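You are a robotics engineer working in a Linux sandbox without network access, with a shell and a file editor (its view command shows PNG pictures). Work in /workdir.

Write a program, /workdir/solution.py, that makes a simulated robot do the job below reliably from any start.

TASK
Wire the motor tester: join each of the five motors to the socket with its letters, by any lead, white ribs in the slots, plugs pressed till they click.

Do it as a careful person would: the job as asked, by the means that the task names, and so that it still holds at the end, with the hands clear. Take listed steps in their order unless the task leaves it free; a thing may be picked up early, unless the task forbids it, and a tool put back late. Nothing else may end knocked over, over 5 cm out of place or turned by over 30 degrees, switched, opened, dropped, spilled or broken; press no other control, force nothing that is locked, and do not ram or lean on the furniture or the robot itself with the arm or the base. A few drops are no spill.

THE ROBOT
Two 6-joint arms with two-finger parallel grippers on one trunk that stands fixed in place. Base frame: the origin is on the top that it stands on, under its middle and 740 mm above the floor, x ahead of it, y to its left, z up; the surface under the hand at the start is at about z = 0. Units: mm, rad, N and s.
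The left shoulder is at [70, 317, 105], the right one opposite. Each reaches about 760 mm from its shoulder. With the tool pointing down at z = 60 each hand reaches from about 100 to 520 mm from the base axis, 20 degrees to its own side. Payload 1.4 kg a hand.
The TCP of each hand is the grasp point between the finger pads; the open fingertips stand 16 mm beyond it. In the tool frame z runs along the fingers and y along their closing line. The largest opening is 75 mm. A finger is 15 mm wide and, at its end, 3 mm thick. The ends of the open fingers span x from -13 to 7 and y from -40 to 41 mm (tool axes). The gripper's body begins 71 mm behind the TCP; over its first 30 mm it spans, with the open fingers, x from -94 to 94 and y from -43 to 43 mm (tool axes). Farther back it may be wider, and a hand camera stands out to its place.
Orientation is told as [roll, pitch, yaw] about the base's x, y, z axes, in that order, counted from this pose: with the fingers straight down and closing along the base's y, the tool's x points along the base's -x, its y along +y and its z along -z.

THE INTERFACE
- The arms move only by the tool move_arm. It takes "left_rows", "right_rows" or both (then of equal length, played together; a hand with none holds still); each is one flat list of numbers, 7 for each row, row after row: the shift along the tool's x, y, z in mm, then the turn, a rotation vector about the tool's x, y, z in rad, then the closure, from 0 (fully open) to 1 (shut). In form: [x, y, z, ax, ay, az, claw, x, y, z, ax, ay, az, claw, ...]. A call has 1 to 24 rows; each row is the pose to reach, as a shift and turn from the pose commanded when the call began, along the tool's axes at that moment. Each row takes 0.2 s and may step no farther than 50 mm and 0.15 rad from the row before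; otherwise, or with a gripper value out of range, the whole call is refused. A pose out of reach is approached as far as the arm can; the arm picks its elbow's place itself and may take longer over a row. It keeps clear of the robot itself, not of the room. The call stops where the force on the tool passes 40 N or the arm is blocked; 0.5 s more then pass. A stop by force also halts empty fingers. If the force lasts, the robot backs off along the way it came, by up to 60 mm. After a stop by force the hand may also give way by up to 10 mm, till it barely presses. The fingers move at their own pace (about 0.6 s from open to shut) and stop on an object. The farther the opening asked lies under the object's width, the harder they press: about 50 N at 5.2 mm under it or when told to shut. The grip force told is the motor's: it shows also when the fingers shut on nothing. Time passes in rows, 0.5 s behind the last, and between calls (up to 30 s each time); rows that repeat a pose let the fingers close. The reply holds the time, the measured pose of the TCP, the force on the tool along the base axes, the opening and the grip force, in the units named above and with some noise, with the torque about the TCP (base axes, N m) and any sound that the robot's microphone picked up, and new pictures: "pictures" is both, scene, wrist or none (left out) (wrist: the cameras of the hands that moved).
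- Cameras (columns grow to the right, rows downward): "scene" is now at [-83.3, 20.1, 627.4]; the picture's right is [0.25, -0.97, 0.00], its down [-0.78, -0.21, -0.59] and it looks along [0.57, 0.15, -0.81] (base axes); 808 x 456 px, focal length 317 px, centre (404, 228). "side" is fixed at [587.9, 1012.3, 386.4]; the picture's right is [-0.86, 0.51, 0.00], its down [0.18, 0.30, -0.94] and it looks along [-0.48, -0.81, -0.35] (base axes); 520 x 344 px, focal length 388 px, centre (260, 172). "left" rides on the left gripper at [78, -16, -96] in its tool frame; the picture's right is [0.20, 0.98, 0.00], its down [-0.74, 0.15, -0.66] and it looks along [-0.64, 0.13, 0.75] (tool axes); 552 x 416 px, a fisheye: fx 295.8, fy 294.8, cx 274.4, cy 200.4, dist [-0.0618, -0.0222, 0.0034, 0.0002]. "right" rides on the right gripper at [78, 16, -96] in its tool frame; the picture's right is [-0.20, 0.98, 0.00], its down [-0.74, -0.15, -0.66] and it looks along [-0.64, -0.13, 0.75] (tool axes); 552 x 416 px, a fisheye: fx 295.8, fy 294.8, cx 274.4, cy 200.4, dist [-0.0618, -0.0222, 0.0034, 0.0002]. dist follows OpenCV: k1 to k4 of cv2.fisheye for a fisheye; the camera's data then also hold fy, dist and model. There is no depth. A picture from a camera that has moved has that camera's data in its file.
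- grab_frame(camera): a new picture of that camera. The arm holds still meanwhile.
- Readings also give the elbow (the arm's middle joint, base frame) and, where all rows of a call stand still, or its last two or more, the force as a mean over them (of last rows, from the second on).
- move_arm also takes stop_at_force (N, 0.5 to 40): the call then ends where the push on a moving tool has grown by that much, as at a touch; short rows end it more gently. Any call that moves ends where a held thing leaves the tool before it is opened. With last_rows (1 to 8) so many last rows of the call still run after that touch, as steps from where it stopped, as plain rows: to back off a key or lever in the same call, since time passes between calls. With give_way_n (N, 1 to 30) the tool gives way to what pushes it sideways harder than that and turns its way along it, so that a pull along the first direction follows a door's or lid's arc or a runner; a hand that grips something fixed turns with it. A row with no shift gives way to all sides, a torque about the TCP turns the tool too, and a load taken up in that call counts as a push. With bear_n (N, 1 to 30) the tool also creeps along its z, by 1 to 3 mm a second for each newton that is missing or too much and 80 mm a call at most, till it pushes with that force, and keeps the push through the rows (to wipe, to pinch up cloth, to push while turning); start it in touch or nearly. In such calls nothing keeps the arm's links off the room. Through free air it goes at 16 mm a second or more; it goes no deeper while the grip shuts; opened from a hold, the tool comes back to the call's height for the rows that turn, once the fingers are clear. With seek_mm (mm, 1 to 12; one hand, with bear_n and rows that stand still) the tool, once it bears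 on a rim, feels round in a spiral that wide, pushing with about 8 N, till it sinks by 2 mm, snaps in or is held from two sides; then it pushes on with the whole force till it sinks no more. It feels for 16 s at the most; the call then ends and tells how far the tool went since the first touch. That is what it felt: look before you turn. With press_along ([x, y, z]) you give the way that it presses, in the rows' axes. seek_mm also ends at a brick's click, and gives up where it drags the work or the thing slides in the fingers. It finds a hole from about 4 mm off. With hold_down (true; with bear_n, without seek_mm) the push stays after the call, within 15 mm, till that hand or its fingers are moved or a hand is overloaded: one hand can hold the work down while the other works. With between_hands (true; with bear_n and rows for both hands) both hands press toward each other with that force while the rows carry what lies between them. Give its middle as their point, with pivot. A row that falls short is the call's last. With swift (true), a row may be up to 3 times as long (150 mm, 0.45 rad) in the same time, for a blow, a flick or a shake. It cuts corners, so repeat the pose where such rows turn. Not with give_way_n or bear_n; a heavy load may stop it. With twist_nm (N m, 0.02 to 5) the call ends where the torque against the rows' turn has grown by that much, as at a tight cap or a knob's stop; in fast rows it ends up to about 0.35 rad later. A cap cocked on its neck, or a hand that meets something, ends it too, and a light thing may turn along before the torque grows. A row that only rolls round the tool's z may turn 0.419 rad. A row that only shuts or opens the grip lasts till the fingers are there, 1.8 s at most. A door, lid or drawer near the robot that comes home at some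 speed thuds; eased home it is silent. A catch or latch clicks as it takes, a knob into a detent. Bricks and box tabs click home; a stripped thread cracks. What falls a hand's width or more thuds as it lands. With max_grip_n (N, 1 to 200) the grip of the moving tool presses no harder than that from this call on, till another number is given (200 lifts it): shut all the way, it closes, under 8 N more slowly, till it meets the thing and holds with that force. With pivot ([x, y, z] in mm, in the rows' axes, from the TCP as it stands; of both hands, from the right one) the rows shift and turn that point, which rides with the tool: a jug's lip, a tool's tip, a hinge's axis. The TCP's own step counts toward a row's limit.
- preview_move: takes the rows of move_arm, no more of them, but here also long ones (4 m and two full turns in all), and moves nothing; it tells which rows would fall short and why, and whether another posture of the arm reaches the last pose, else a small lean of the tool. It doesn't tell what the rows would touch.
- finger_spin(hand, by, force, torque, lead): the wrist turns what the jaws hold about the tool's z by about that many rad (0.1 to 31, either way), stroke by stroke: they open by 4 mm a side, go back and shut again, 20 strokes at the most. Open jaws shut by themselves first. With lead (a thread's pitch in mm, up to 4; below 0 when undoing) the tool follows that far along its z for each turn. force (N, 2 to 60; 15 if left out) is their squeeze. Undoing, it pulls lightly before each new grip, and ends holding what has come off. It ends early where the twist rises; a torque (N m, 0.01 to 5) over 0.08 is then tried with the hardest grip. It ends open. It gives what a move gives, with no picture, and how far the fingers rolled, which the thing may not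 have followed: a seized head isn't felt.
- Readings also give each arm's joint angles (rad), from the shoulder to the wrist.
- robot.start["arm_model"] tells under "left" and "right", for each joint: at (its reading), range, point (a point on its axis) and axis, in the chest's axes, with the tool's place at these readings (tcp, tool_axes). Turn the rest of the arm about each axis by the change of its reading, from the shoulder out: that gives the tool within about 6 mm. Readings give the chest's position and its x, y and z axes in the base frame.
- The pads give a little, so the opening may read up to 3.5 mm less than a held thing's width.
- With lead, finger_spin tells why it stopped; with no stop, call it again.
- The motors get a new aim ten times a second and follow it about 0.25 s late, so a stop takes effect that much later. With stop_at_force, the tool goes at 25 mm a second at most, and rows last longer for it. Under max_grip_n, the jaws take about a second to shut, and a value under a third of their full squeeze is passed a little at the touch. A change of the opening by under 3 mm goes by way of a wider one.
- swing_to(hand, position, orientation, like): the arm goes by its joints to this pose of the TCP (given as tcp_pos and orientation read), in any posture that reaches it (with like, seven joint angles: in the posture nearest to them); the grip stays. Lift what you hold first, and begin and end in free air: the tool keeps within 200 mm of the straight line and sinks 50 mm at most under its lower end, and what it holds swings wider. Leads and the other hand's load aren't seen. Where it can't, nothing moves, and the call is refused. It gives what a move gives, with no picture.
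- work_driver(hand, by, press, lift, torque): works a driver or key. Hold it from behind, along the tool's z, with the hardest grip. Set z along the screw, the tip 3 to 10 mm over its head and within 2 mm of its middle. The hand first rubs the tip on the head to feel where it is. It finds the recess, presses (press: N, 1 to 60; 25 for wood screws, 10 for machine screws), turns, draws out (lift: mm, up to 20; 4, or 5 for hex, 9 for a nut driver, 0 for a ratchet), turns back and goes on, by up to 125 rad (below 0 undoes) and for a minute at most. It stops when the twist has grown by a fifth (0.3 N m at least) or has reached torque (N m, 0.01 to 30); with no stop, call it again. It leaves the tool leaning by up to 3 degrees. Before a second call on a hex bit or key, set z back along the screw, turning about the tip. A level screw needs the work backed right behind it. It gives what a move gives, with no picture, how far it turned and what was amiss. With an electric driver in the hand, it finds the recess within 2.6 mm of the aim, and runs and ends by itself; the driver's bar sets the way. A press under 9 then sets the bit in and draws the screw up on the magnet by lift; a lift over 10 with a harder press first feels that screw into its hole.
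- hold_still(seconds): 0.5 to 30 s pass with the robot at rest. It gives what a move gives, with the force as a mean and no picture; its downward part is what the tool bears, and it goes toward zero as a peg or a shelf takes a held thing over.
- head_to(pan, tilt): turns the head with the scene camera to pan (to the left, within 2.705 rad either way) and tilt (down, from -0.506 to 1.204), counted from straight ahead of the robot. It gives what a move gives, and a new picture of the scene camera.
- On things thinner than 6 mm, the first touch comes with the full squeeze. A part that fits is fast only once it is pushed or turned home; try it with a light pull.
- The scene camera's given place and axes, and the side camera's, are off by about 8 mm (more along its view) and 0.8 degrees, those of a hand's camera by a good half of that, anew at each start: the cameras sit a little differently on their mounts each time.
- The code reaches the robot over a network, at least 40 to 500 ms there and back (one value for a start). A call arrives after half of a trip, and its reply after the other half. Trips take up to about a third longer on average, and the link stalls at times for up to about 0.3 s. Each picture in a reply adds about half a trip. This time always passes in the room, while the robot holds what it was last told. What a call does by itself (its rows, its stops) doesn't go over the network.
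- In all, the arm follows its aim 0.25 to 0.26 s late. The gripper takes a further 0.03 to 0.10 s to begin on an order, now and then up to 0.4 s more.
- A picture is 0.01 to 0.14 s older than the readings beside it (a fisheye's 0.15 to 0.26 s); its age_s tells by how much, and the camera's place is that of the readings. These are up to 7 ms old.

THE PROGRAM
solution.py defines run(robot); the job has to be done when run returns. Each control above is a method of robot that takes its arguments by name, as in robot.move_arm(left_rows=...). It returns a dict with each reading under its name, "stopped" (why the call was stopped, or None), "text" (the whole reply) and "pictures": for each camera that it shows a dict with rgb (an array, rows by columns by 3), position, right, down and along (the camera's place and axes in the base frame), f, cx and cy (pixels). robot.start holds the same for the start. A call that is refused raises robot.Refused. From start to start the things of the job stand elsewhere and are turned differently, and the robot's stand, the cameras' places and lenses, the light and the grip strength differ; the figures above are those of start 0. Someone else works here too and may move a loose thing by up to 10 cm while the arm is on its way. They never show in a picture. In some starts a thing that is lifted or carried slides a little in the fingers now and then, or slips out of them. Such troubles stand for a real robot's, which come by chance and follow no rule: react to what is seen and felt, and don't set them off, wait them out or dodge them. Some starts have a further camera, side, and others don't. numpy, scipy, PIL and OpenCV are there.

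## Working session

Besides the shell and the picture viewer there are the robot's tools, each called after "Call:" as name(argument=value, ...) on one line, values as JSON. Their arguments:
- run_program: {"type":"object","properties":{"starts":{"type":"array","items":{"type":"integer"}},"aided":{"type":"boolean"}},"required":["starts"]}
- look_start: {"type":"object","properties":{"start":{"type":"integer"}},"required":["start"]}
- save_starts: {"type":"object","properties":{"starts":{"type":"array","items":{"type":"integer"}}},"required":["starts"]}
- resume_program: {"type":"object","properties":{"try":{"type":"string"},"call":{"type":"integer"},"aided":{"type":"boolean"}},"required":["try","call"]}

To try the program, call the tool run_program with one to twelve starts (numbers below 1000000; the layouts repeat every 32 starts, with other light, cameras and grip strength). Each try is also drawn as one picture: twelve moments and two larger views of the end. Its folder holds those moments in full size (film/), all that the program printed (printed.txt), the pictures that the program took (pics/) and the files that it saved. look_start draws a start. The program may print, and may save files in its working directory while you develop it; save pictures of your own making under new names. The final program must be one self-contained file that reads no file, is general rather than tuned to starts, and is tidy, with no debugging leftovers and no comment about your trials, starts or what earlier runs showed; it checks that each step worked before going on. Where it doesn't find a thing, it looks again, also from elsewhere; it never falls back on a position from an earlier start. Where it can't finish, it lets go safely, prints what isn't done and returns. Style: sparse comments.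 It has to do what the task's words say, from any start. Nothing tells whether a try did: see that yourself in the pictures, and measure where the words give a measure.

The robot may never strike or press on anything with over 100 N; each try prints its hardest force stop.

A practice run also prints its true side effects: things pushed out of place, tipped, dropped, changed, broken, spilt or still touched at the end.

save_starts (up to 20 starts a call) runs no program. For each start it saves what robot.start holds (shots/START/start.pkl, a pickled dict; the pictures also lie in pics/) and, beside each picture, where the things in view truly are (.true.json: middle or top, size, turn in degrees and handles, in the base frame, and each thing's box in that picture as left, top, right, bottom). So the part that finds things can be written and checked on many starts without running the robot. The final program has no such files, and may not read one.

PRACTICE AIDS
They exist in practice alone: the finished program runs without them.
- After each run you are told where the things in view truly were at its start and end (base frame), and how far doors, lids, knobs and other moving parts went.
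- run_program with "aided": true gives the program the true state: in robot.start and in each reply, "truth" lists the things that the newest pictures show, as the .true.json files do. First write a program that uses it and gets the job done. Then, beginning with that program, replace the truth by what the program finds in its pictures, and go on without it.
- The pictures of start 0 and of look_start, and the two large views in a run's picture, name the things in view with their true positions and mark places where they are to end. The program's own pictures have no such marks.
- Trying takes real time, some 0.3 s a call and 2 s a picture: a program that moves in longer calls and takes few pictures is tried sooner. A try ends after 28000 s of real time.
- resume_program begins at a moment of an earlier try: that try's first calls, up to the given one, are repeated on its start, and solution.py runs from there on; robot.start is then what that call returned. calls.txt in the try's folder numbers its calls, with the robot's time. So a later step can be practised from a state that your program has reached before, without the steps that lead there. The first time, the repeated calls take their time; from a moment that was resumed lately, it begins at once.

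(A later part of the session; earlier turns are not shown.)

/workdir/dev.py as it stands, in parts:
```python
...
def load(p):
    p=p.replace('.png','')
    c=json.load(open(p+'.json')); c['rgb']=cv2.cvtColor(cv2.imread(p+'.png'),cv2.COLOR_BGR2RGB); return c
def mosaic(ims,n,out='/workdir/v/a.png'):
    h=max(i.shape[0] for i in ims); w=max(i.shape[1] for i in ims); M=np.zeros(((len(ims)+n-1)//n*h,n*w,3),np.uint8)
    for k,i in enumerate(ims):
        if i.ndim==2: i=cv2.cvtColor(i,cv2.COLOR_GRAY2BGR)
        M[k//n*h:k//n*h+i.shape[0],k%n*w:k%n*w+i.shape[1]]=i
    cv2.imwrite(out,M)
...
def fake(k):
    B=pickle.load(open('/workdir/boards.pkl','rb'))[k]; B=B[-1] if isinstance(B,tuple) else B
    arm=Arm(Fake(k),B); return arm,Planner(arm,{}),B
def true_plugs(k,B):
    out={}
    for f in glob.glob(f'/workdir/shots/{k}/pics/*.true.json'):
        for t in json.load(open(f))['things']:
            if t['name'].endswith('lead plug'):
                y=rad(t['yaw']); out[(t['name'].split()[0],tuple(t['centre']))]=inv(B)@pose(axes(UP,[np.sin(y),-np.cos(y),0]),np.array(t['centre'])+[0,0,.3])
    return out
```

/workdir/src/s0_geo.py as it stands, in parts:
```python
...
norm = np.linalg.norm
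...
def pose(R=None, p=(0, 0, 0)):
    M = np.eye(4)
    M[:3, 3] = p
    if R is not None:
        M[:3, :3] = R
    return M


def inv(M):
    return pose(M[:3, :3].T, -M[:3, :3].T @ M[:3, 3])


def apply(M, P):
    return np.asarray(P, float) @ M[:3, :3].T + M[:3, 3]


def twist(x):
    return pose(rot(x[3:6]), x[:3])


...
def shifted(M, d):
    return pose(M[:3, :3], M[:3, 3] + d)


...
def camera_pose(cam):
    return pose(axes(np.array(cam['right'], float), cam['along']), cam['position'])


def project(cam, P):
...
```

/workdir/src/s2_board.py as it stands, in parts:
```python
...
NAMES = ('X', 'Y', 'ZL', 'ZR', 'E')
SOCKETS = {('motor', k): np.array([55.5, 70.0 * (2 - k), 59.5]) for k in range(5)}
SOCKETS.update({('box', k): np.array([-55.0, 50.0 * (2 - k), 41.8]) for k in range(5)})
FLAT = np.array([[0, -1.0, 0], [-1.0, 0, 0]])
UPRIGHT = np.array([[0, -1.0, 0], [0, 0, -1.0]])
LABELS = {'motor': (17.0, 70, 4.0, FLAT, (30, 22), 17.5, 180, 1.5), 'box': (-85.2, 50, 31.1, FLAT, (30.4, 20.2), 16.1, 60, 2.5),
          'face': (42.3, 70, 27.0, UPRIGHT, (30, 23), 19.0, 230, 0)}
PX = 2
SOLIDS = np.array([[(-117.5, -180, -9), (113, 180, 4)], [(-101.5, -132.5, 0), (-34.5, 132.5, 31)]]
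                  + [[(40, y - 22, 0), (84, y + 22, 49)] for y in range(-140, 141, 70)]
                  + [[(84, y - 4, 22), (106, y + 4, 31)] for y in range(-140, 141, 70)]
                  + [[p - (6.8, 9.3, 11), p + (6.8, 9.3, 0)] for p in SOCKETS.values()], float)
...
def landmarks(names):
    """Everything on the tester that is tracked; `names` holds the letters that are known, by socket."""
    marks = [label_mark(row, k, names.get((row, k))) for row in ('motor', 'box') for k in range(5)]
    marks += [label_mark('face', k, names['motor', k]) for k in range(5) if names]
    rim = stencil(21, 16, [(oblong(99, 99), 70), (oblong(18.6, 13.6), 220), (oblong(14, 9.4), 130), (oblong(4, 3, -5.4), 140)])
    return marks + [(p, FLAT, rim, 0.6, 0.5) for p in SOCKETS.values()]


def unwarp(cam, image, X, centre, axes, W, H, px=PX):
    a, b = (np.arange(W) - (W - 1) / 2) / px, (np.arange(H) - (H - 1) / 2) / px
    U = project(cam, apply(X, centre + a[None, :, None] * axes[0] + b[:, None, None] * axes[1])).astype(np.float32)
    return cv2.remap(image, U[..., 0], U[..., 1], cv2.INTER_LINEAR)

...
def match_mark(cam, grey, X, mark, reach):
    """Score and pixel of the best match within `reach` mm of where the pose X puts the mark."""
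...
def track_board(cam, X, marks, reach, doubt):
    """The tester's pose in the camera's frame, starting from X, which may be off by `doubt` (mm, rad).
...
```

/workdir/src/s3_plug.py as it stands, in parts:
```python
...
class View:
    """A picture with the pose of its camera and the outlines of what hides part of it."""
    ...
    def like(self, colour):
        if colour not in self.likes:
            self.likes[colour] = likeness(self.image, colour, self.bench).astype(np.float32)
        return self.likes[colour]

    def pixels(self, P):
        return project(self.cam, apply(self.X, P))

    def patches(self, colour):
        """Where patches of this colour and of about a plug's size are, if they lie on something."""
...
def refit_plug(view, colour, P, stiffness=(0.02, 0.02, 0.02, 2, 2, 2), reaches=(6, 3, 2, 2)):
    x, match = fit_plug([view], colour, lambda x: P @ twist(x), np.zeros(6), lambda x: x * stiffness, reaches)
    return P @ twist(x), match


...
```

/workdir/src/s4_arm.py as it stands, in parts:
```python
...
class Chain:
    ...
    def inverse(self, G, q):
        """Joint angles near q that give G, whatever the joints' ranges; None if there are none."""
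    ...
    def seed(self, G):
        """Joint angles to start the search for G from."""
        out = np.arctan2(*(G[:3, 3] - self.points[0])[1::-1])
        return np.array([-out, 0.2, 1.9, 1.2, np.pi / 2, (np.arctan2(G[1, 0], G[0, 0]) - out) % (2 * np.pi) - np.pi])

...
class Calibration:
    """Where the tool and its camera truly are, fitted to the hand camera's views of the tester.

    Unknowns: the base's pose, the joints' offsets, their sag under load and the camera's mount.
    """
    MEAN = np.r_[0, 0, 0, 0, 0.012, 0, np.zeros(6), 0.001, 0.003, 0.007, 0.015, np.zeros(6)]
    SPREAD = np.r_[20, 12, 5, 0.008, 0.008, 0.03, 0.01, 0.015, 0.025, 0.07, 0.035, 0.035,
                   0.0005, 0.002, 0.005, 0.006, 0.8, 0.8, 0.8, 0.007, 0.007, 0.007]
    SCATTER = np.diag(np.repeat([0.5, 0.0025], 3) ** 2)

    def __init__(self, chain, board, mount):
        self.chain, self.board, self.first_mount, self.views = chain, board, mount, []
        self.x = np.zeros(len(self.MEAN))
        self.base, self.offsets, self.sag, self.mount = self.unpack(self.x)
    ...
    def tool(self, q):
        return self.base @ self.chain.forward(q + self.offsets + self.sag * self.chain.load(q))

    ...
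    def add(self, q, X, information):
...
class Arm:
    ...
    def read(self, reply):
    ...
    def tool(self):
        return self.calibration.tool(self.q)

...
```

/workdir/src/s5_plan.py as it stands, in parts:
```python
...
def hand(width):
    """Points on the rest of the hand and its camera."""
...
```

View /workdir/v/a.png

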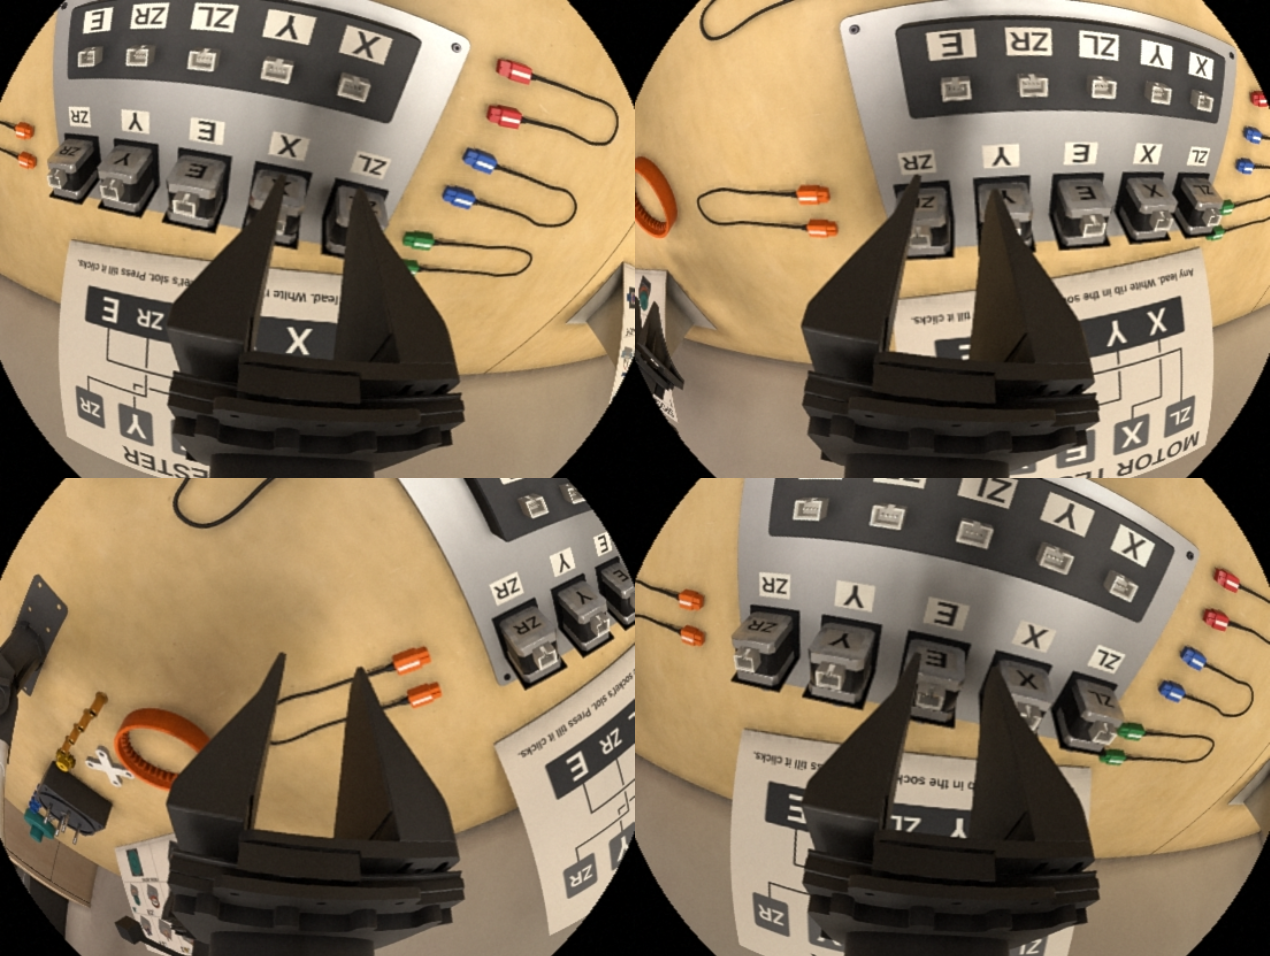

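```bash
cd /workdir && cat > t11.py <<'E'
from dev import *
import os
np.set_printoptions(precision=2)
arm,pl,B=fake(0); ch=arm.chain; m0=arm.calibration.mount.copy(); c=arm.calibration
names={('motor',k):n for k,n in enumerate('ZL X E Y ZR'.split())}; names.update({('box',k):n for k,n in enumerate('X Y ZL ZR E'.split())})
marks=landmarks(names)
out=[]
for f in sorted(glob.glob('runs/023_start0/pics/*_left.png'))[1:]:
    cam=load(f); G=camera_pose(cam)@inv(m0); q=ch.inverse(G,ch.seed(G))
    if q is None: continue
    reach,doubt=(30,(15,.07)) if len(c.views)<2 else (12,(6,.03)) if len(c.views)<5 else (5,(2,.01))
    fix=track_board(cam,inv(c.tool(q)@c.mount),marks,reach,doubt)
    if fix and fix[2]>=6: c.add(q,*fix[:2])
    out.append((f,q,fix[0] if fix else inv(c.tool(q)@c.mount),fix[2] if fix else 0))
pickle.dump(out,open('fix023.pkl','wb')); print([o[3] for o in out]); print(c.x*1000)
E
time python t11.py
cat > t12.py <<'E'
from dev import *
out=pickle.load(open('fix023.pkl','rb'))
ims=[]
for sx,sy in ((-1,1),(-1,-1),(1,1),(1,-1)):
    n=0
    for f,q,X,k in out:
        p=np.array([sx*105-2,sy*170,4.]); cam=json.load(open(f.replace('.png','.json'))); u=project(cam,apply(X,p))
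        if k>=7 and 30<u[0]<520 and 10<u[1]<260 and norm(apply(X,p))<260 and n<10 and (hash(f)%3==0 or k>14):
            cam=load(f); im=unwarp(cam,cam['rgb'],X,p,FLAT,120,120,3)[...,::-1].copy(); cv2.putText(im,f[-12:-9],(2,12),0,.4,(0,0,255)); ims.append(im); n+=1
    ims+=[np.zeros((120,120,3),np.uint8)]*(10-n)
mosaic(ims,10)
E
python t12.py
```

```text
[np.int64(21), np.int64(21), np.int64(9), np.int64(6), np.int64(21), 0, 0, 0, 0, 0, 0, np.int64(4), np.int64(3), 0, np.int64(4), np.int64(3), 0, np.int64(3), np.int64(3), 0, np.int64(4), np.int64(3), 0, np.int64(2), np.int64(3), 0, np.int64(4), np.int64(3), 0, np.int64(4), np.int64(3), 0, np.int64(3), np.int64(3), 0, np.int64(4), np.int64(3), 0, np.int64(4), np.int64(3), 0, np.int64(4), np.int64(3), 0, np.int64(4), np.int64(3), 0, np.int64(4), 0, 0, 0, 0, np.int64(5), np.int64(14), np.int64(14), np.int64(15), np.int64(16), np.int64(5), 0, np.int64(15), 0, np.int64(14), np.int64(6), np.int64(7), np.int64(7), np.int64(8), np.int64(8), np.int64(7), np.int64(8), np.int64(7), np.int64(8), np.int64(7), np.int64(8), np.int64(8), np.int64(8), np.int64(7), np.int64(8), np.int64(6), np.int64(8), np.int64(5), 0, np.int64(3), 0, np.int64(5), np.int64(8), np.int64(8), np.int64(10), np.int64(10), np.int64(10), np.int64(10), np.int64(10), np.int64(10), np.int64(10), np.int64(10), np.int64(10), np.int64(10), np.int64(10), np.int64(10), np.int64(10), np.int64(10), np.int64(10), np.int64(6), 0, np.int64(5), np.int64(5), np.int64(9), np.int64(6), np.int64(12), np.int64(10), np.int64(9), np.int64(10), 0, 0, 0, 0, 0, 0, 0, 0, 0, 0, 0, 0, 0, np.int64(6), np.int64(10), 0, np.int64(9), 0, np.int64(6), np.int64(10), np.int64(8), np.int64(10), np.int64(8), np.int64(12), np.int64(13), np.int64(12), 0, np.int64(10), 0, 0, np.int64(16), 0, 0, 0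, 0, np.int64(6), np.int64(10), np.int64(2), np.int64(5), np.int64(5), np.int64(8), np.int64(10), np.int64(8), np.int64(10), np.int64(8), np.int64(10), np.int64(11), np.int64(10), np.int64(10), np.int64(10), np.int64(10), np.int64(10), np.int64(11), np.int64(10), np.int64(13), 0, 0, 0, 0, np.int64(3), np.int64(10), np.int64(11), np.int64(10), np.int64(11), np.int64(11), np.int64(11), np.int64(10), np.int64(11), np.int64(11), np.int64(11), 0, np.int64(8), np.int64(4), np.int64(2), np.int64(4), np.int64(4), np.int64(7), np.int64(5), np.int64(5), np.int64(4), 0, np.int64(2), np.int64(2), 0, np.int64(2), np.int64(2), np.int64(3), 0, np.int64(4), np.int64(4), np.int64(2), 0, np.int64(4), np.int64(4), np.int64(2), 0, np.int64(5), np.int64(4), np.int64(2), 0, np.int64(3), np.int64(4), np.int64(2), 0, np.int64(4), np.int64(4), np.int64(6), 0, 0, 0, 0, np.int64(6), np.int64(11), np.int64(10), np.int64(11), np.int64(2), np.int64(6), 0, np.int64(3), np.int64(3), np.int64(7), 0, 0, 0, np.int64(17), np.int64(9), np.int64(4), np.int64(10), np.int64(4), np.int64(10), np.int64(4), np.int64(10), np.int64(3), np.int64(10), np.int64(2)]
[-4873.94  9757.28  8984.92    -2.48     8.67   -13.9      2.45     8.16   -25.32   -27.82    -2.89    46.02     0.91     2.82    12.63    16.55   240.4   -371.87  -538.01     7.58    -4.68    -2.35]
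real	0m20.245s
user	0m19.890s
sys	0m0.329s
```

View /workdir/v/a.png

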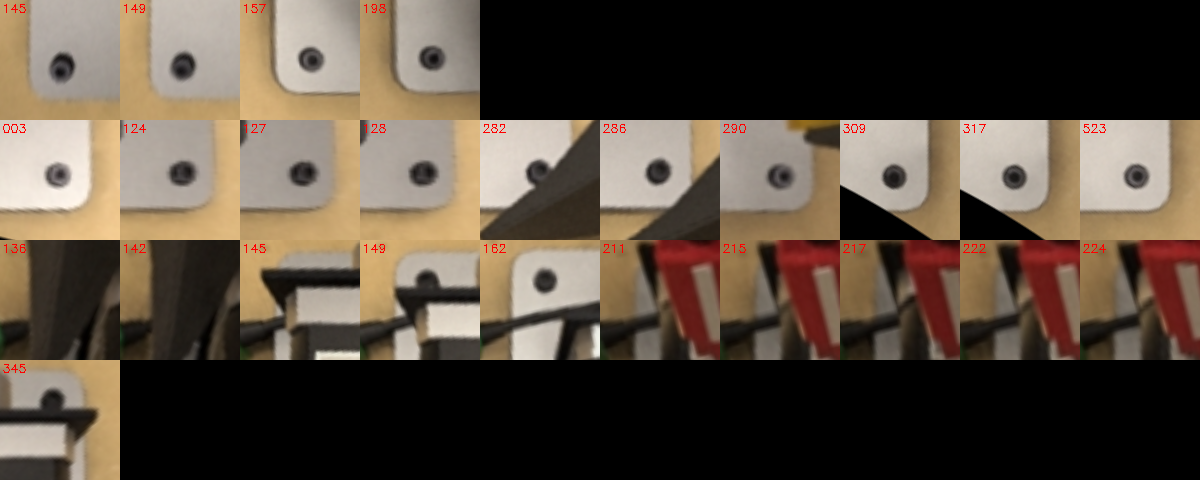

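```bash
cd /workdir && cat > t13.py <<'E'
from dev import *
from scipy.optimize import least_squares
np.set_printoptions(precision=2)
out=pickle.load(open('fix023.pkl','rb')); _,_,B=fake(0); print(B[:3,3])
names={('motor',k):n for k,n in enumerate('ZL X E Y ZR'.split())}; names.update({('box',k):n for k,n in enumerate('X Y ZL ZR E'.split())})
marks=landmarks(names); row=[0]*5+[1]*5+[2]*5+[3]*5+[4]*5
B0=pose(p=[297.7,269.6,0]); plugs=true_plugs(0,B0); keys=list(plugs); bench=np.array([195.,160,108])
obs=[];seen=set()
for f,q,X,k in out:
    key=tuple(np.round(q/0.04).astype(int))
    if k<6 or key in seen: continue
    seen.add(key); cam=load(f); grey=cv2.cvtColor(cam['rgb'],cv2.COLOR_RGB2GRAY).astype(np.float32); o=[]
    for j,m in enumerate(marks):
        s,u=match_mark(cam,grey,X,m,2.5)
        if s>m[3]+.08: o.append(('m',j,u))
    v=View(cam,inv(X),bench)
    for j,key in enumerate(keys):
        P=shifted(plugs[key],[0,0,-0.035*(plugs[key][0,3]+110)]); u=v.pixels(P[:3,3])
        if norm(apply(X,P[:3,3]))>330 or not(15<u[0]<537 and 15<u[1]<400): continue
        Q,m=refit_plug(v,key[0],P,(0.1,0.1,0.1,60,60,60))
        if m>0.68 and norm(v.pixels(Q[:3,3])-u)<7: o.append(('p',j,v.pixels(Q[:3,3])))
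    if len(o)>=7: obs.append((f,{a:b for a,b in cam.items() if a!='rgb'},X,o,q))
print(len(obs),[sum(e[0]=='p' for e in o[3]) for o in obs])
pickle.dump((obs,[plugs[k] for k in keys],[m[0] for m in marks],row),open('obs023.pkl','wb'))
E
python t13.py; cat > t14.py <<'E'
from dev import *
from scipy.optimize import least_squares
from scipy.sparse import lil_matrix
np.set_printoptions(precision=2)
obs,plugs,M,row=pickle.load(open('obs023.pkl','rb')); M=np.array(M); row=np.array(row); PL=np.array([P[:3,3] for P in plugs]); PL[:,2]=6.25
ng=15+30+1
def res(x):
    d=x[:15].reshape(5,3); A=M.copy(); A[:,0]+=d[row,0]; A[:,2]+=d[row,1]; A[:,1]=A[:,1]*(1+d[row,2]/100)+x[45]; Q=PL+x[15:45].reshape(10,3); r=[]
    for i,(f,cam,X,o,q) in enumerate(obs):
        P=np.array([(A if t=='m' else Q)[j] for t,j,u in o]); U=np.array([u for t,j,u in o]); r.append(((project(cam,apply(twist(x[ng+6*i:ng+6*i+6]*[1,1,1,.01,.01,.01])@X,P))-U)/.25).ravel())
    return np.concatenate(r+[(x[15:45].reshape(10,3)/[.3,.3,.05]).ravel()])
s=least_squares(res,np.zeros(ng+6*len(obs)),loss='soft_l1',max_nfev=25); x=s.x; sd=np.sqrt(np.diag(np.linalg.inv(s.jac.T@s.jac)))
print('rms',np.median(np.abs(s.fun))*.25,'y',x[45])
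for k,n in enumerate(['motor label','box label','face','motor sock','box sock']): print(n,M[row==k][0][[0,2]]+x[3*k:3*k+2],'pitch%',x[3*k+2].round(2),sd[3*k:3*k+3])
print(x[15:45].reshape(10,3).T)
E
time python t14.py
```

```text
[306.03 271.89   0.  ]
75 [3, 0, 2, 4, 0, 0, 0, 0, 1, 1, 0, 0, 1, 1, 0, 1, 0, 0, 1, 1, 1, 1, 2, 2, 2, 2, 2, 2, 2, 1, 2, 2, 2, 2, 2, 0, 2, 3, 3, 2, 1, 1, 2, 2, 0, 0, 2, 2, 2, 0, 1, 2, 0, 2, 0, 2, 0, 0, 0, 0, 0, 0, 0, 0, 0, 0, 0, 0, 0, 0, 0, 0, 0, 0, 0]
rms 0.05718930886689577 y 0.3944978622464454
motor label [17.39  6.05] pitch% -0.06 [0.16 0.18 0.07]
box label [-85.62  30.02] pitch% -0.06 [0.17 0.4  0.09]
face [41.92 29.91] pitch% -0.08 [0.18 0.17 0.07]
motor sock [54.15 62.73] pitch% -0.07 [0.23 0.18 0.08]
box sock [-55.74  41.57] pitch% -0.06 [0.18 0.32 0.09]
[[ 0.05  0.02 -0.06 -0.07  0.1  -0.   -0.24 -0.22  0.48  0.07]
 [-0.23  0.1  -0.21 -0.01  0.02 -0.    0.09  0.58  0.06 -0.19]
 [-0.    0.    0.    0.    0.   -0.    0.   -0.    0.   -0.01]]
real	0m36.999s
user	0m42.374s
sys	0m0.145s
```

```bash
cd /workdir; ls runs/023_start0/film runs/023_start0/pics/*side* runs/023_start0/pics/*scene*; python - <<'E'
from dev import *
a=cv2.imread(sorted(glob.glob('runs/023_start0/pics/*_side.png'))[-1]); b=cv2.imread(sorted(glob.glob('runs/023_start0/pics/*_scene.png'))[-1])
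mosaic([cv2.resize(a[60:270,130:400],None,fx=2.4,fy=2.4,interpolation=cv2.INTER_CUBIC),cv2.resize(b[130:320,250:490],None,fx=2.65,fy=2.65,interpolation=cv2.INTER_CUBIC)],2)
E
```

```text
runs/023_start0/pics/000_scene.json
runs/023_start0/pics/000_scene.png
runs/023_start0/pics/000_side.json
runs/023_start0/pics/000_side.png
runs/023_start0/pics/554_scene.json
runs/023_start0/pics/554_scene.png
runs/023_start0/pics/555_side.json
runs/023_start0/pics/555_side.png

runs/023_start0/film:
00_0s.png
01_57s.png
02_90s.png
03_154s.png
04_252s.png
05_405s.png
06_559s.png
07_778s.png
08_961s.png
09_1192s.png
10_1400s.png
11_1575s.png
```

View /workdir/v/a.png

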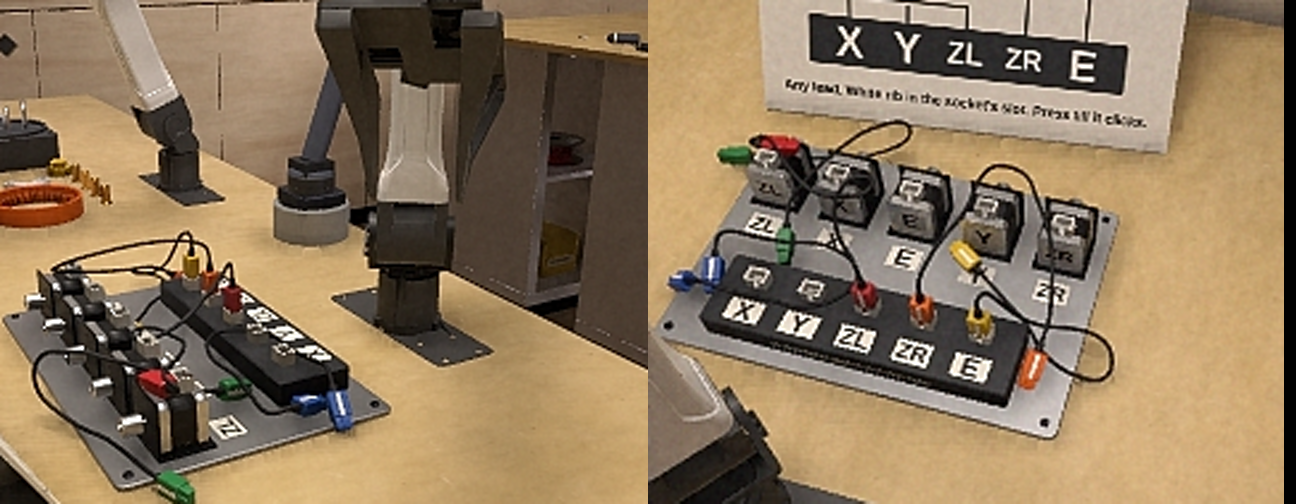

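```bash
cd /workdir && cat > t15.py <<'E'
from dev import *
ims=[]
for k,camn,side in ((0,'side','left'),(0,'scene','right'),(2,'side','left'),(5,'scene','right'),(6,'side','left'),(9,'side','left')):
    st=pickle.load(open(f'shots/{k}/start.pkl','rb'))
    if camn not in st['pictures']: continue
    cam=st['pictures'][camn]; R=Rotation.from_euler('xyz',st[side+'_orientation']).as_matrix()@np.diag([-1.,1,-1]); G=pose(R,st[side+'_tcp_pos'])
    X=inv(camera_pose(cam))@G; m=project(cam,apply(X,[0,0,-70])).astype(int); r=int(cam['f']*150/X[2,3]); s=210/r
    im=cv2.copyMakeBorder(cam['rgb'][...,::-1].copy(),300,300,300,300,0)[m[1]-r+300:m[1]+r+300,m[0]-r+300:m[0]+r+300]; im=cv2.resize(im,(420,420),interpolation=cv2.INTER_CUBIC); im=(255*(im/255.)**.55).astype(np.uint8)
    for p in hand(75):
        u=(project(cam,apply(X,p))-m+r)*s; cv2.circle(im,tuple(u.astype(int)),1,(0,255,0) if p[2]==-71 else (0,0,255),-1)
    ims.append(im)
mosaic(ims,3)
E
python t15.py
```

```text
(no output)
```

View /workdir/v/a.png

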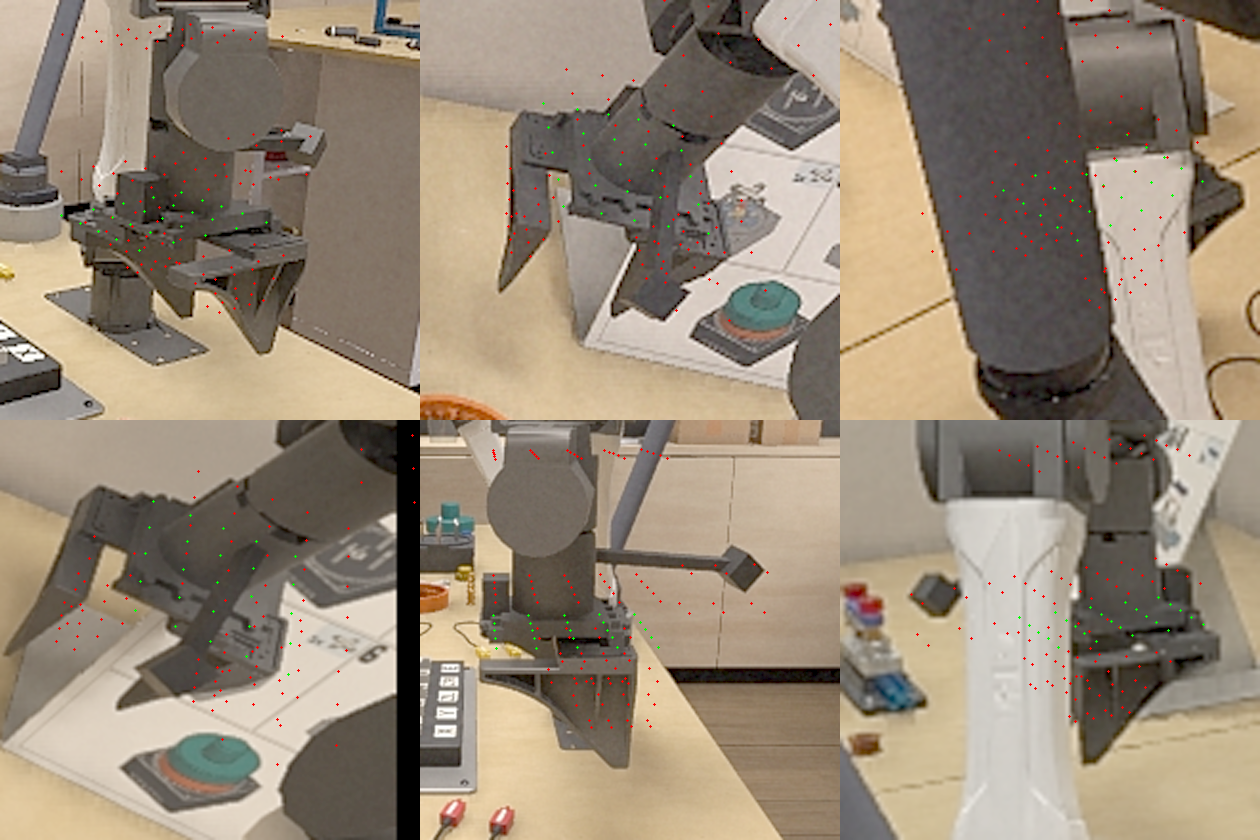

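```bash
cd /workdir && cat > t15.py <<'E'
from dev import *
ims=[]
for k in range(32):
    st=pickle.load(open(f'shots/{k}/start.pkl','rb'))
    if 'side' not in st['pictures']: continue
    cam=st['pictures']['side']; side='left'; R=Rotation.from_euler('xyz',st[side+'_orientation']).as_matrix()@np.diag([-1.,1,-1]); G=pose(R,st[side+'_tcp_pos'])
    X=inv(camera_pose(cam))@G; e=inv(X)[:3,3]; m=project(cam,apply(X,[0,0,-50])); print(k,e.round(),m.round(),cam['rgb'].shape[:2],round(cam['f']/X[2,3],2))
    if k in (0,6):
        m=m.astype(int)+([10,5] if k==0 else [-22,0]); r=80; im=cam['rgb'][m[1]-r:m[1]+r,m[0]-r:m[0]+r,::-1]; im=cv2.resize(im,None,fx=4,fy=4,interpolation=cv2.INTER_CUBIC); im=(255*(im/255.)**.5).astype(np.uint8); ims.append(im); print('  origin',m-r)
mosaic(ims,2)
E
python t15.py
```

```text
0 [-428.  472. -257.] [336. 161.] (344, 520) 0.58
  origin [265  85]
1 [ 398.  796. -231.] [185. 125.] (344, 520) 0.52
2 [ 511. -914. -721.] [144.  84.] (344, 520) 0.39
3 [ 398.  773. -392.] [168. 119.] (344, 520) 0.43
4 [-354.  458. -291.] [337. 172.] (344, 520) 0.59
5 [ 636.  738. -401.] [197. 104.] (344, 520) 0.42
6 [-104.  563. -225.] [338. 183.] (344, 520) 0.73
  origin [235 103]
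7 [ 277.  861. -244.] [127. 120.] (344, 520) 0.5
8 [   39. -1384.  -255.] [233. 116.] (344, 520) 0.34
9 [  375. -1269.  -435.] [126. 118.] (344, 520) 0.35
10 [-213.  517. -209.] [307. 173.] (344, 520) 0.69
11 [-322.  467. -243.] [318. 175.] (344, 520) 0.63
12 [  261. -1113.  -605.] [153. 100.] (344, 520) 0.37
13 [ 491.  258. -377.] [141. 220.] (344, 520) 0.73
14 [ 667.  184. -347.] [ 36. 213.] (344, 520) 0.68
15 [ 531.  338. -251.] [ 73. 184.] (344, 520) 0.75
16 [ 201. -730. -977.] [174.  87.] (344, 520) 0.29
17 [-366.  478. -280.] [317. 184.] (344, 520) 0.64
18 [-173.  506. -310.] [290. 196.] (344, 520) 0.65
19 [-145.  570. -352.] [289. 176.] (344, 520) 0.59
20 [  439. -1252.  -319.] [137. 131.] (344, 520) 0.33
21 [ 437.  811. -222.] [206. 118.] (344, 520) 0.5
22 [ 679.  150. -298.] [ 60. 176.] (344, 520) 0.66
23 [ 490.  309. -368.] [167. 200.] (344, 520) 0.7
24 [ 461.  357. -319.] [175. 201.] (344, 520) 0.73
25 [ 421.  378. -257.] [165. 184.] (344, 520) 0.78
26 [  413. -1151.  -367.] [135. 135.] (344, 520) 0.36
27 [ 444.  332. -314.] [170. 207.] (344, 520) 0.76
28 [ 523.  270. -258.] [ 66. 187.] (344, 520) 0.8
29 [ 553.  221. -420.] [131. 219.] (344, 520) 0.68
30 [ 754.  641. -404.] [219. 126.] (344, 520) 0.44
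31 [  412. -1240.  -444.] [141. 107.] (344, 520) 0.34
```

View /workdir/v/a.png

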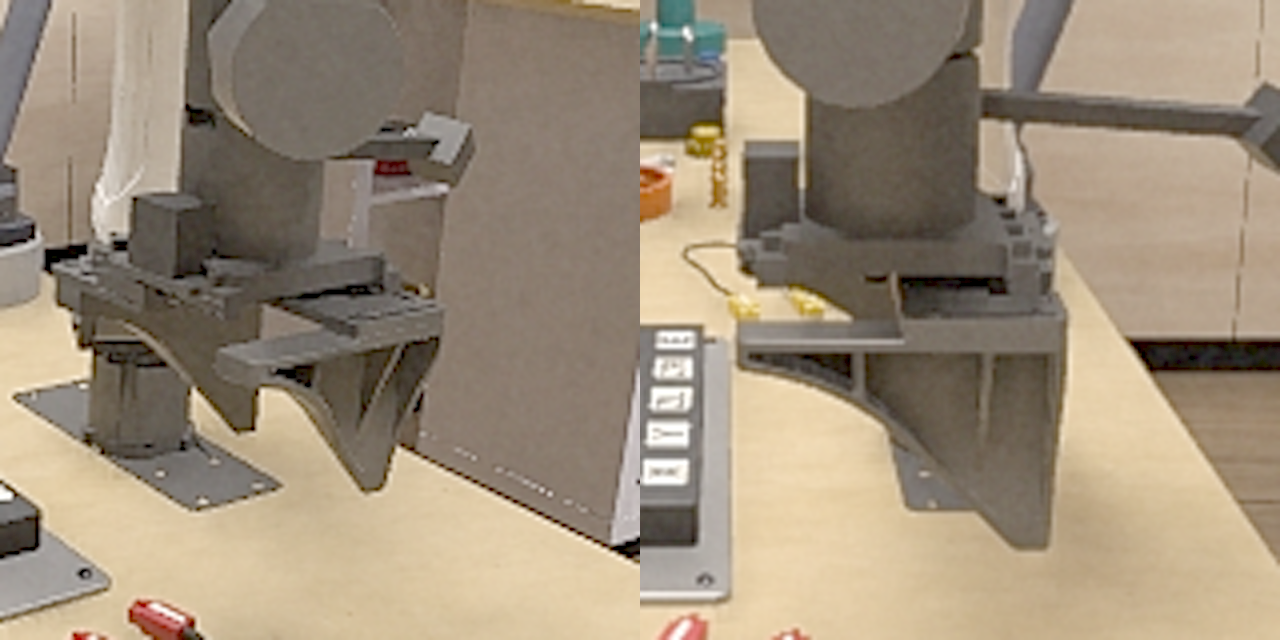

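```bash
cd /workdir
awk '{d=$2-p; p=$2; if(d>6.5) printf "%s@%s(%.0f) ", $1,$2,d}' runs/023_start0/calls.txt; echo; grep -n 'yellow' -A14 runs/023_start0/log.txt | grep 'fix' | head -14 | cut -c1-150; python - <<'E'
from dev import *
arm,pl,B=fake(0); print(arm.chain.range.T.round(2).tolist())
np.set_printoptions(precision=2)
for f,q,X,k in pickle.load(open('fix023.pkl','rb')):
    if 225<int(f[-12:-9])<292: print(f[-12:-9],q,(inv(X)@inv(arm.calibration.mount))[:3,3].round())
E
```

```text
108@355.5(7) 228@743.7(7) 260@871.1(7) 268@901.9(7) 362@1178.7(7) 376@1222.6(7) 388@1260.1(7) 400@1298.3(7) 412@1335.5(7) 468@1505.4(7) 474@1524.9(7) 480@1544.2(7) 
9-   fix None None lag [ -3.5 -22.4  30.6 -16.2  -3.7  -2.1]
15-   fix None None lag [ -3.8 -21.6  21.4  -8.9  -5.1  -2.3]
18-   fix None None lag [  2.3 -17.    2.1  -0.7   7.1   7.7]
402-   fix None None lag [ -5.9 -13.6  20.1 -10.6  -8.5  -5.2]
403-   fix None None lag [ -3.2 -23.5  27.7  -8.   -4.8  -6.1]
404-   fix None None lag [ -0.5 -15.5  -3.3   0.7  -2.5  -3.6]
405-   fix None None lag [ -3.9 -27.   33.6 -18.1  -3.   -3.6]
406-   fix None None lag [-5.  -5.2 -0.5  3.7 -6.8 -6.4]
407-   fix None None lag [ -5.4 -19.4  18.1  -7.8  -3.9 -10.9]
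408-   fix None None lag [  5.2 -15.3  10.1   1.    8.5   6.3]
409-   fix None None lag [ -4.2 -15.2  16.6  -8.9  -5.9  -7.3]
410-   fix None None lag [ -3.8 -14.   -2.6  -3.7  -4.3  -5.1]
411-   fix None None lag [-0.8 -8.1 -7.4  4.9 -3.1  0.1]
412-   fix None None lag [ -4.8 -11.5   3.4   1.2  -3.9  -4.1]
[[-2.58, -1.54, 0.03, -1.54, 0.03, -2.06], [3.02, 2.06, 3.05, 1.54, 3.11, 2.06]]
227 [-0.33  0.14  1.66  1.2   1.52 -0.36] [ 46. 137. 128.]
235 [-0.82  0.28  1.69  1.34  1.58 -0.16] [-65. 233.  92.]
236 [-1.21  0.01  2.05  1.2   1.45  0.84] [-118.  222.   81.]
237 [-0.98 -0.19  2.28  0.95  1.44 -0.16] [-122.  189.   59.]
238 [-0.95 -0.14  2.33  0.88  1.46 -0.18] [-122.  187.   37.]
241 [-1.04 -0.13  2.22  1.03  1.35 -0.27] [-123.  189.   65.]
244 [-0.45 -0.38  2.24  1.31  1.54 -2.04] [-87. 150. 104.]
246 [-0.29  0.38  1.4   1.45  1.59 -0.33] [ 54. 140. 125.]
247 [-0.28  0.39  1.42  1.41  1.59 -0.32] [ 57. 137. 114.]
248 [-0.29  0.39  1.42  1.42  1.6  -0.33] [ 57. 139. 114.]
249 [-0.29  0.39  1.42  1.41  1.59 -0.32] [ 58. 139. 113.]
255 [-0.98  0.72  1.05  1.47  1.46  0.72] [ 17. 338.  82.]
256 [-0.93  0.93  0.65  1.41  1.43  0.78] [ 92. 391.  84.]
257 [-1.5   0.59  1.23  1.19  1.52  0.21] [-196.  445.   82.]
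259 [-0.85  0.85  0.81  1.37  1.43  0.85] [109. 352.  84.]
260 [-0.88  0.34  1.31  1.5   1.56  0.66] [-11. 266. 157.]
261 [-1.06  0.65  1.13  1.28  1.45  0.64] [  4. 378.  84.]
263 [ 1.05  0.9   0.69  1.43  1.7  -0.73] [  33. -353.   84.]
265 [-1.23  0.57  1.29  1.42  1.49  0.47] [-96. 353.  83.]
266 [-1.33  0.48  1.45  1.37  1.51  0.37] [-141.  340.   82.]
268 [-0.24  0.3   1.27  1.44  1.57  0.07] [ 87. 108. 174.]
269 [-1.09  0.76  0.95  1.38  1.46  0.61] [ -5. 399.  84.]
270 [-0.86  0.81  0.88  1.45  1.43  0.84] [ 88. 331.  84.]
272 [ 1.1   0.89  0.72  1.51  1.68 -0.68] [  -2. -349.   83.]
274 [-0.15  0.37  1.61  1.18  1.43  1.56] [132.  22.  82.]
275 [-1.02  0.22  1.48  1.47  1.57 -0.71] [-112.  299.  156.]
277 [-0.75  0.93  0.72  1.01  1.38  0.96] [220. 371.  82.]
278 [-0.23  0.16  1.68  1.32  1.43  1.48] [ 79.  41. 131.]
279 [-0.92  0.65  1.15  1.23  1.43  0.79] [ 65. 347.  83.]
281 [ 1.37  0.04  2.03  1.24  1.64 -0.41] [-182. -162.   81.]
282 [ 1.21  0.25  1.95  1.3   1.64 -0.39] [-152. -152.   58.]
283 [ 1.23  0.31  1.99  1.23  1.66 -0.35] [-153. -150.   35.]
286 [ 1.24  0.24  1.95  1.3   1.68 -0.33] [-152. -153.   61.]
290 [ 0.94 -0.02  1.96  1.23  1.58 -0.67] [ -88. -136.  101.]
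291 [ 0.54 -0.02  1.96  1.29  1.54  0.5 ] [ -74. -104.  107.]
```

```bash
cd /workdir && cat > t16.py <<'E'
from dev import *
import re
np.set_printoptions(precision=2)
arm,pl,B=fake(0); ch=arm.chain
out=pickle.load(open('fix023.pkl','rb'))[5:]; L=[l for l in open('runs/023_start0/log.txt') if 'snap' not in l[:12]]; i=0; D=[]
for a,b in zip(['']+L,L):
    if b.startswith('   fix'):
        lag=np.array(re.findall(r'lag \[(.*)\]',b)[0].split(),float); D.append((out[i][1],lag,ch.load(out[i][1]),out[i][0][-12:-9])); i+=1
    elif b.startswith('  held') and not a.startswith('   fix'): i+=1
print(i,len(out))
Q,lag,load=(np.array([d[k] for d in D]) for k in range(3))
for j in range(6):
    print('joint',j); ld=load[:,j]; edges=np.percentile(ld,[0,20,40,60,80,92,100])
    for a,b in zip(edges,edges[1:]):
        m=(ld>=a)&(ld<=b); print(f'  load {a:.2f}..{b:.2f}',np.percentile(lag[m,j],[3,15,50,85,97]).round(0))
    if j in(0,4,5): pass
E
python t16.py | awk '/joint [045]/{s=1;print;n=0;next} /joint/{s=0} {if(!s||n++%3==1)print}'
```

```text
237 241
joint 0
  load 0.00..0.00 [-7. -4. -0.  4.  7.]
  load 0.00..0.00 [-7. -4. -0.  4.  7.]
joint 1
  load 2.24..5.66 [-29. -15. -10.   3.  12.]
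  load 5.66..6.11 [-64. -24.  -8.  10.  13.]
  load 6.11..7.42 [-18. -15.  -9.   8.  14.]
  load 7.42..8.63 [-22. -16. -12. -10.  -8.]
  load 8.63..10.00 [-22. -17. -12.  -8.  -2.]
  load 10.00..11.59 [-27. -21. -14.  -5.   1.]
joint 2
  load 3.72..4.42 [-15.  -9.  -5.  10.  19.]
  load 4.42..4.55 [-15. -13.  -4.  15.  26.]
  load 4.55..4.65 [-14. -10.  -5.   5.  20.]
  load 4.65..4.85 [-12. -11.  -6.  12.  29.]
  load 4.85..4.96 [-24. -12.  -5.   9.  14.]
  load 4.96..5.34 [-56. -43. -22.  -4.   7.]
joint 3
  load -0.68..-0.30 [-11.  -8.   3.   8.  10.]
  load -0.30..-0.22 [-9. -7.  3. 10. 14.]
  load -0.22..-0.09 [-15.  -2.   2.   6.  10.]
  load -0.09..0.14 [-11.  -5.   4.   8.  10.]
  load 0.14..0.28 [-6. -3.  5. 10. 18.]
  load 0.28..0.57 [-24.  -7.   4.  15.  24.]
joint 4
  load -0.17..-0.06 [-5. -2.  2.  7.  9.]
  load 0.36..0.44 [-7. -7. -5.  1.  6.]
joint 5
  load -0.01..-0.00 [-9. -6. -2.  4.  8.]
  load 0.00..0.01 [-5. -3.  1.  6.  8.]
```

```bash
cd /workdir && python - <<'E'
import re
s=open('src/s2_board.py').read()
s=s.replace("np.array([55.5, 70.0 * (2 - k), 59.5])","np.array([55.0, 70.0 * (2 - k), 62.9])")
s=s.replace("""LABELS = {'motor': (17.0, 70, 4.0, FLAT, (30, 22), 17.5, 180, 1.5), 'box': (-85.2, 50, 31.1, FLAT, (30.4, 20.2), 16.1, 60, 2.5),
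          'face': (42.3, 70, 27.0, UPRIGHT, (30, 23), 19.0, 230, 0)}""","""LABELS = {'motor': (18.2, 70, 6.2, FLAT, (30, 22), 17.5, 180, 1.5), 'box': (-84.85, 50, 30.2, FLAT, (30.4, 20.2), 16.1, 60, 2.5),
          'face': (42.7, 70, 30.1, UPRIGHT, (30, 23), 19.0, 230, 0)}""")
s=s.replace("""[[(-117.5, -180, -9), (113, 180, 4)], [(-101.5, -132.5, 0), (-34.5, 132.5, 31)]]""","""[[(-115, -180, -9), (115, 180, 6)], [(-101, -132.5, 0), (-34, 132.5, 30)]]""")
s=s.replace("[[(40, y - 22, 0), (84, y + 22, 49)]","[[(42, y - 22, 0), (85, y + 22, 52)]").replace("[[(84, y - 4, 22), (106, y + 4, 31)]","[[(85, y - 6, 24), (106, y + 6, 36)]")
open('src/s2_board.py','w').write(s)
s=open('src/s4_arm.py').read()
s=s.replace("MEAN = np.r_[0, 0, 0, 0, 0.012, 0,","MEAN = np.r_[0, 0, 0, 0, 0.0, 0,"); open('src/s4_arm.py','w').write(s)
E
sed -i 's/print(\[o\[3\] for o in out\]); //' t11.py; python t11.py; cat > t12.py <<'E'
from dev import *
out=pickle.load(open('fix023.pkl','rb')); print(fake(0)[2].round(3))
ims=[]
for n in ('002','145','162','345'):
    f,q,X,k=[o for o in out if o[0][-12:-9]==n][0]; cam=load(f); im=cv2.resize(cam['rgb'][...,::-1],None,fx=2,fy=2,interpolation=cv2.INTER_CUBIC); im=(255*(im/255.)**.7).astype(np.uint8)
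    for lo,hi in SOLIDS:
        V=np.array([[a,b,c] for c in (max(lo[2],6) if hi[2]>6 else 0,hi[2]) for a,b in ((lo[0],lo[1]),(hi[0],lo[1]),(hi[0],hi[1]),(lo[0],hi[1]))])
        for i,j in ((4,5),(5,6),(6,7),(7,4)):
            U=project(cam,apply(X,np.linspace(V[i],V[j],20))); cv2.polylines(im,[np.int32((U*2+.5)*16)],False,(0,255,0),1,cv2.LINE_AA,4)
    for sx in(-105,105):
        for sy in(-170,170): cv2.circle(im,tuple(np.int32(project(cam,apply(X,[sx,sy,6]))*2+.5)),1,(0,0,255),-1)
    ims.append(im[0:460,230:870] if n!='002' else im[0:460,200:840])
mosaic(ims,2)
E
python t12.py
```

```text
[-4003.02  9767.48  1867.96    -2.91   -20.94   -14.41     2.29     7.22   -24.52   -29.13    -2.25    46.25     0.87     2.91    12.83    17.24   318.75  -373.2   -414.98     7.47    -4.93    -2.7 ]
[[  1.    0.    0.  306. ]
 [ -0.    1.    0.  271.9]
 [  0.    0.    1.    0. ]
 [  0.    0.    0.    1. ]]
```

View /workdir/v/a.png

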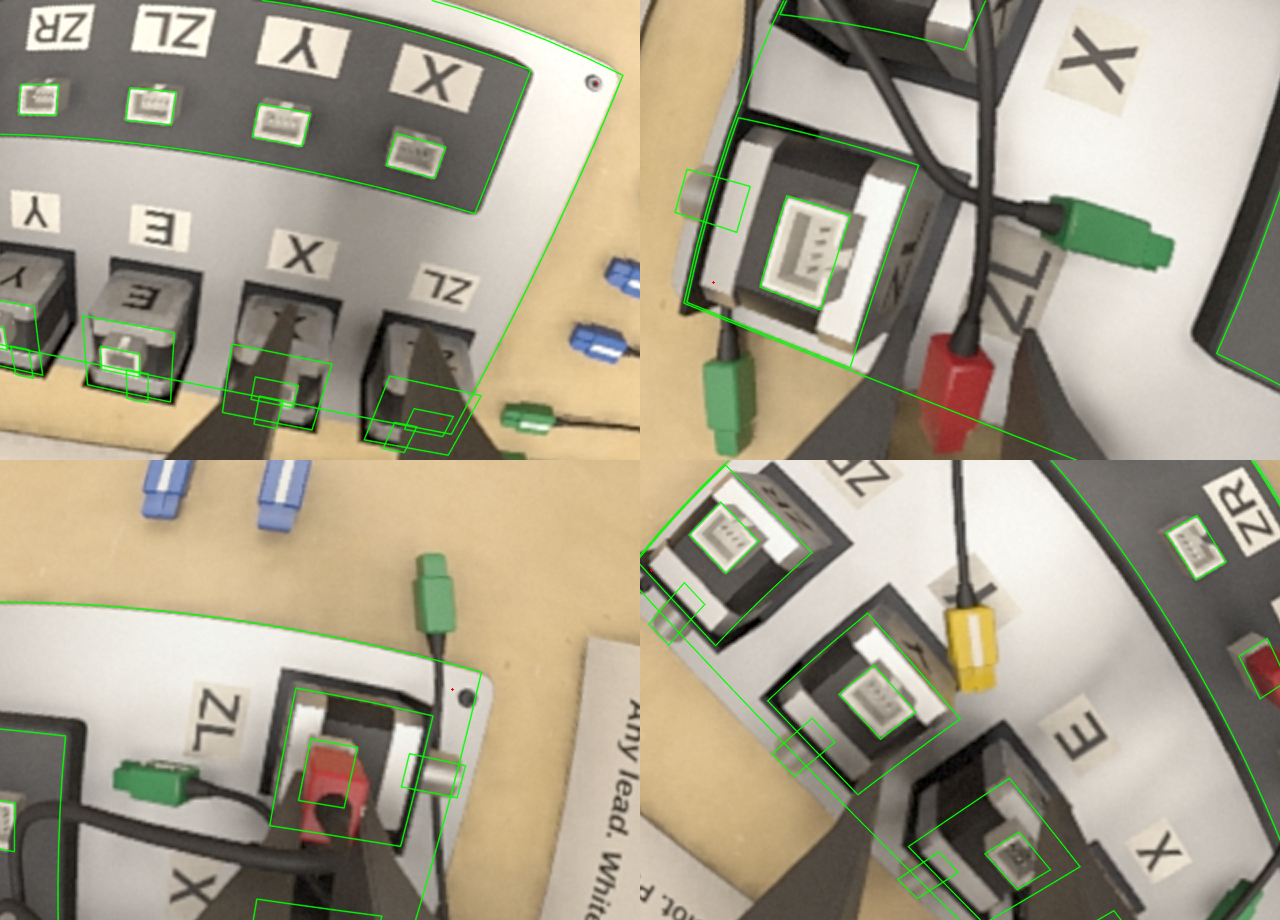

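```bash
cd /workdir && sed -i 's/MEAN = np.r_\[0, 0, 0, 0, 0.0, 0,/MEAN = np.r_[0, 0, 0, 0, -0.018, 0,/' src/s4_arm.py && sed -i 's/(115, 180, 6)/(122, 180, 6)/' src/s2_board.py && cat > t17.py <<'E'
from dev import *
out=pickle.load(open('fix023.pkl','rb')); bench=np.array([195.,160,108]); ims=[]; seen=set(); tp=true_plugs(0,pose(p=[296.9,270,0]))
for f,q,X,k in out:
    n=int(f[-12:-9]); key=tuple(np.round(q/0.1).astype(int))
    if n>282 or key in seen: continue
    seen.add(key); cam=load(f); v=View(cam,inv(X),bench)
    for col in ('yellow','orange'):
        for p in v.patches(col):
            d=min(norm(P[:3,3]-p) for kk,P in tp.items() if kk[0]==col)
            if abs(p[0])<300 and abs(p[1])<430 and (d>20 or n in (3,281)):
                u=v.pixels(p).astype(int); im=cv2.copyMakeBorder(cam['rgb'][...,::-1],32,32,32,32,0)[u[1]:u[1]+64,u[0]:u[0]+64]; L=cv2.copyMakeBorder(np.uint8(v.like(col)*255),32,32,32,32,0)[u[1]:u[1]+64,u[0]:u[0]+64]
                im=np.hstack([cv2.resize(im,None,fx=2,fy=2),cv2.cvtColor(cv2.resize(L,None,fx=2,fy=2),8)]); cv2.putText(im,f'{n}{col[0]} {p[0]:.0f},{p[1]:.0f}',(2,12),0,.4,(0,0,255)); ims.append(im)
print(len(ims)); mosaic(ims[::max(1,len(ims)//25)][:25],5)
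E
python t17.py
```

```text
62
```

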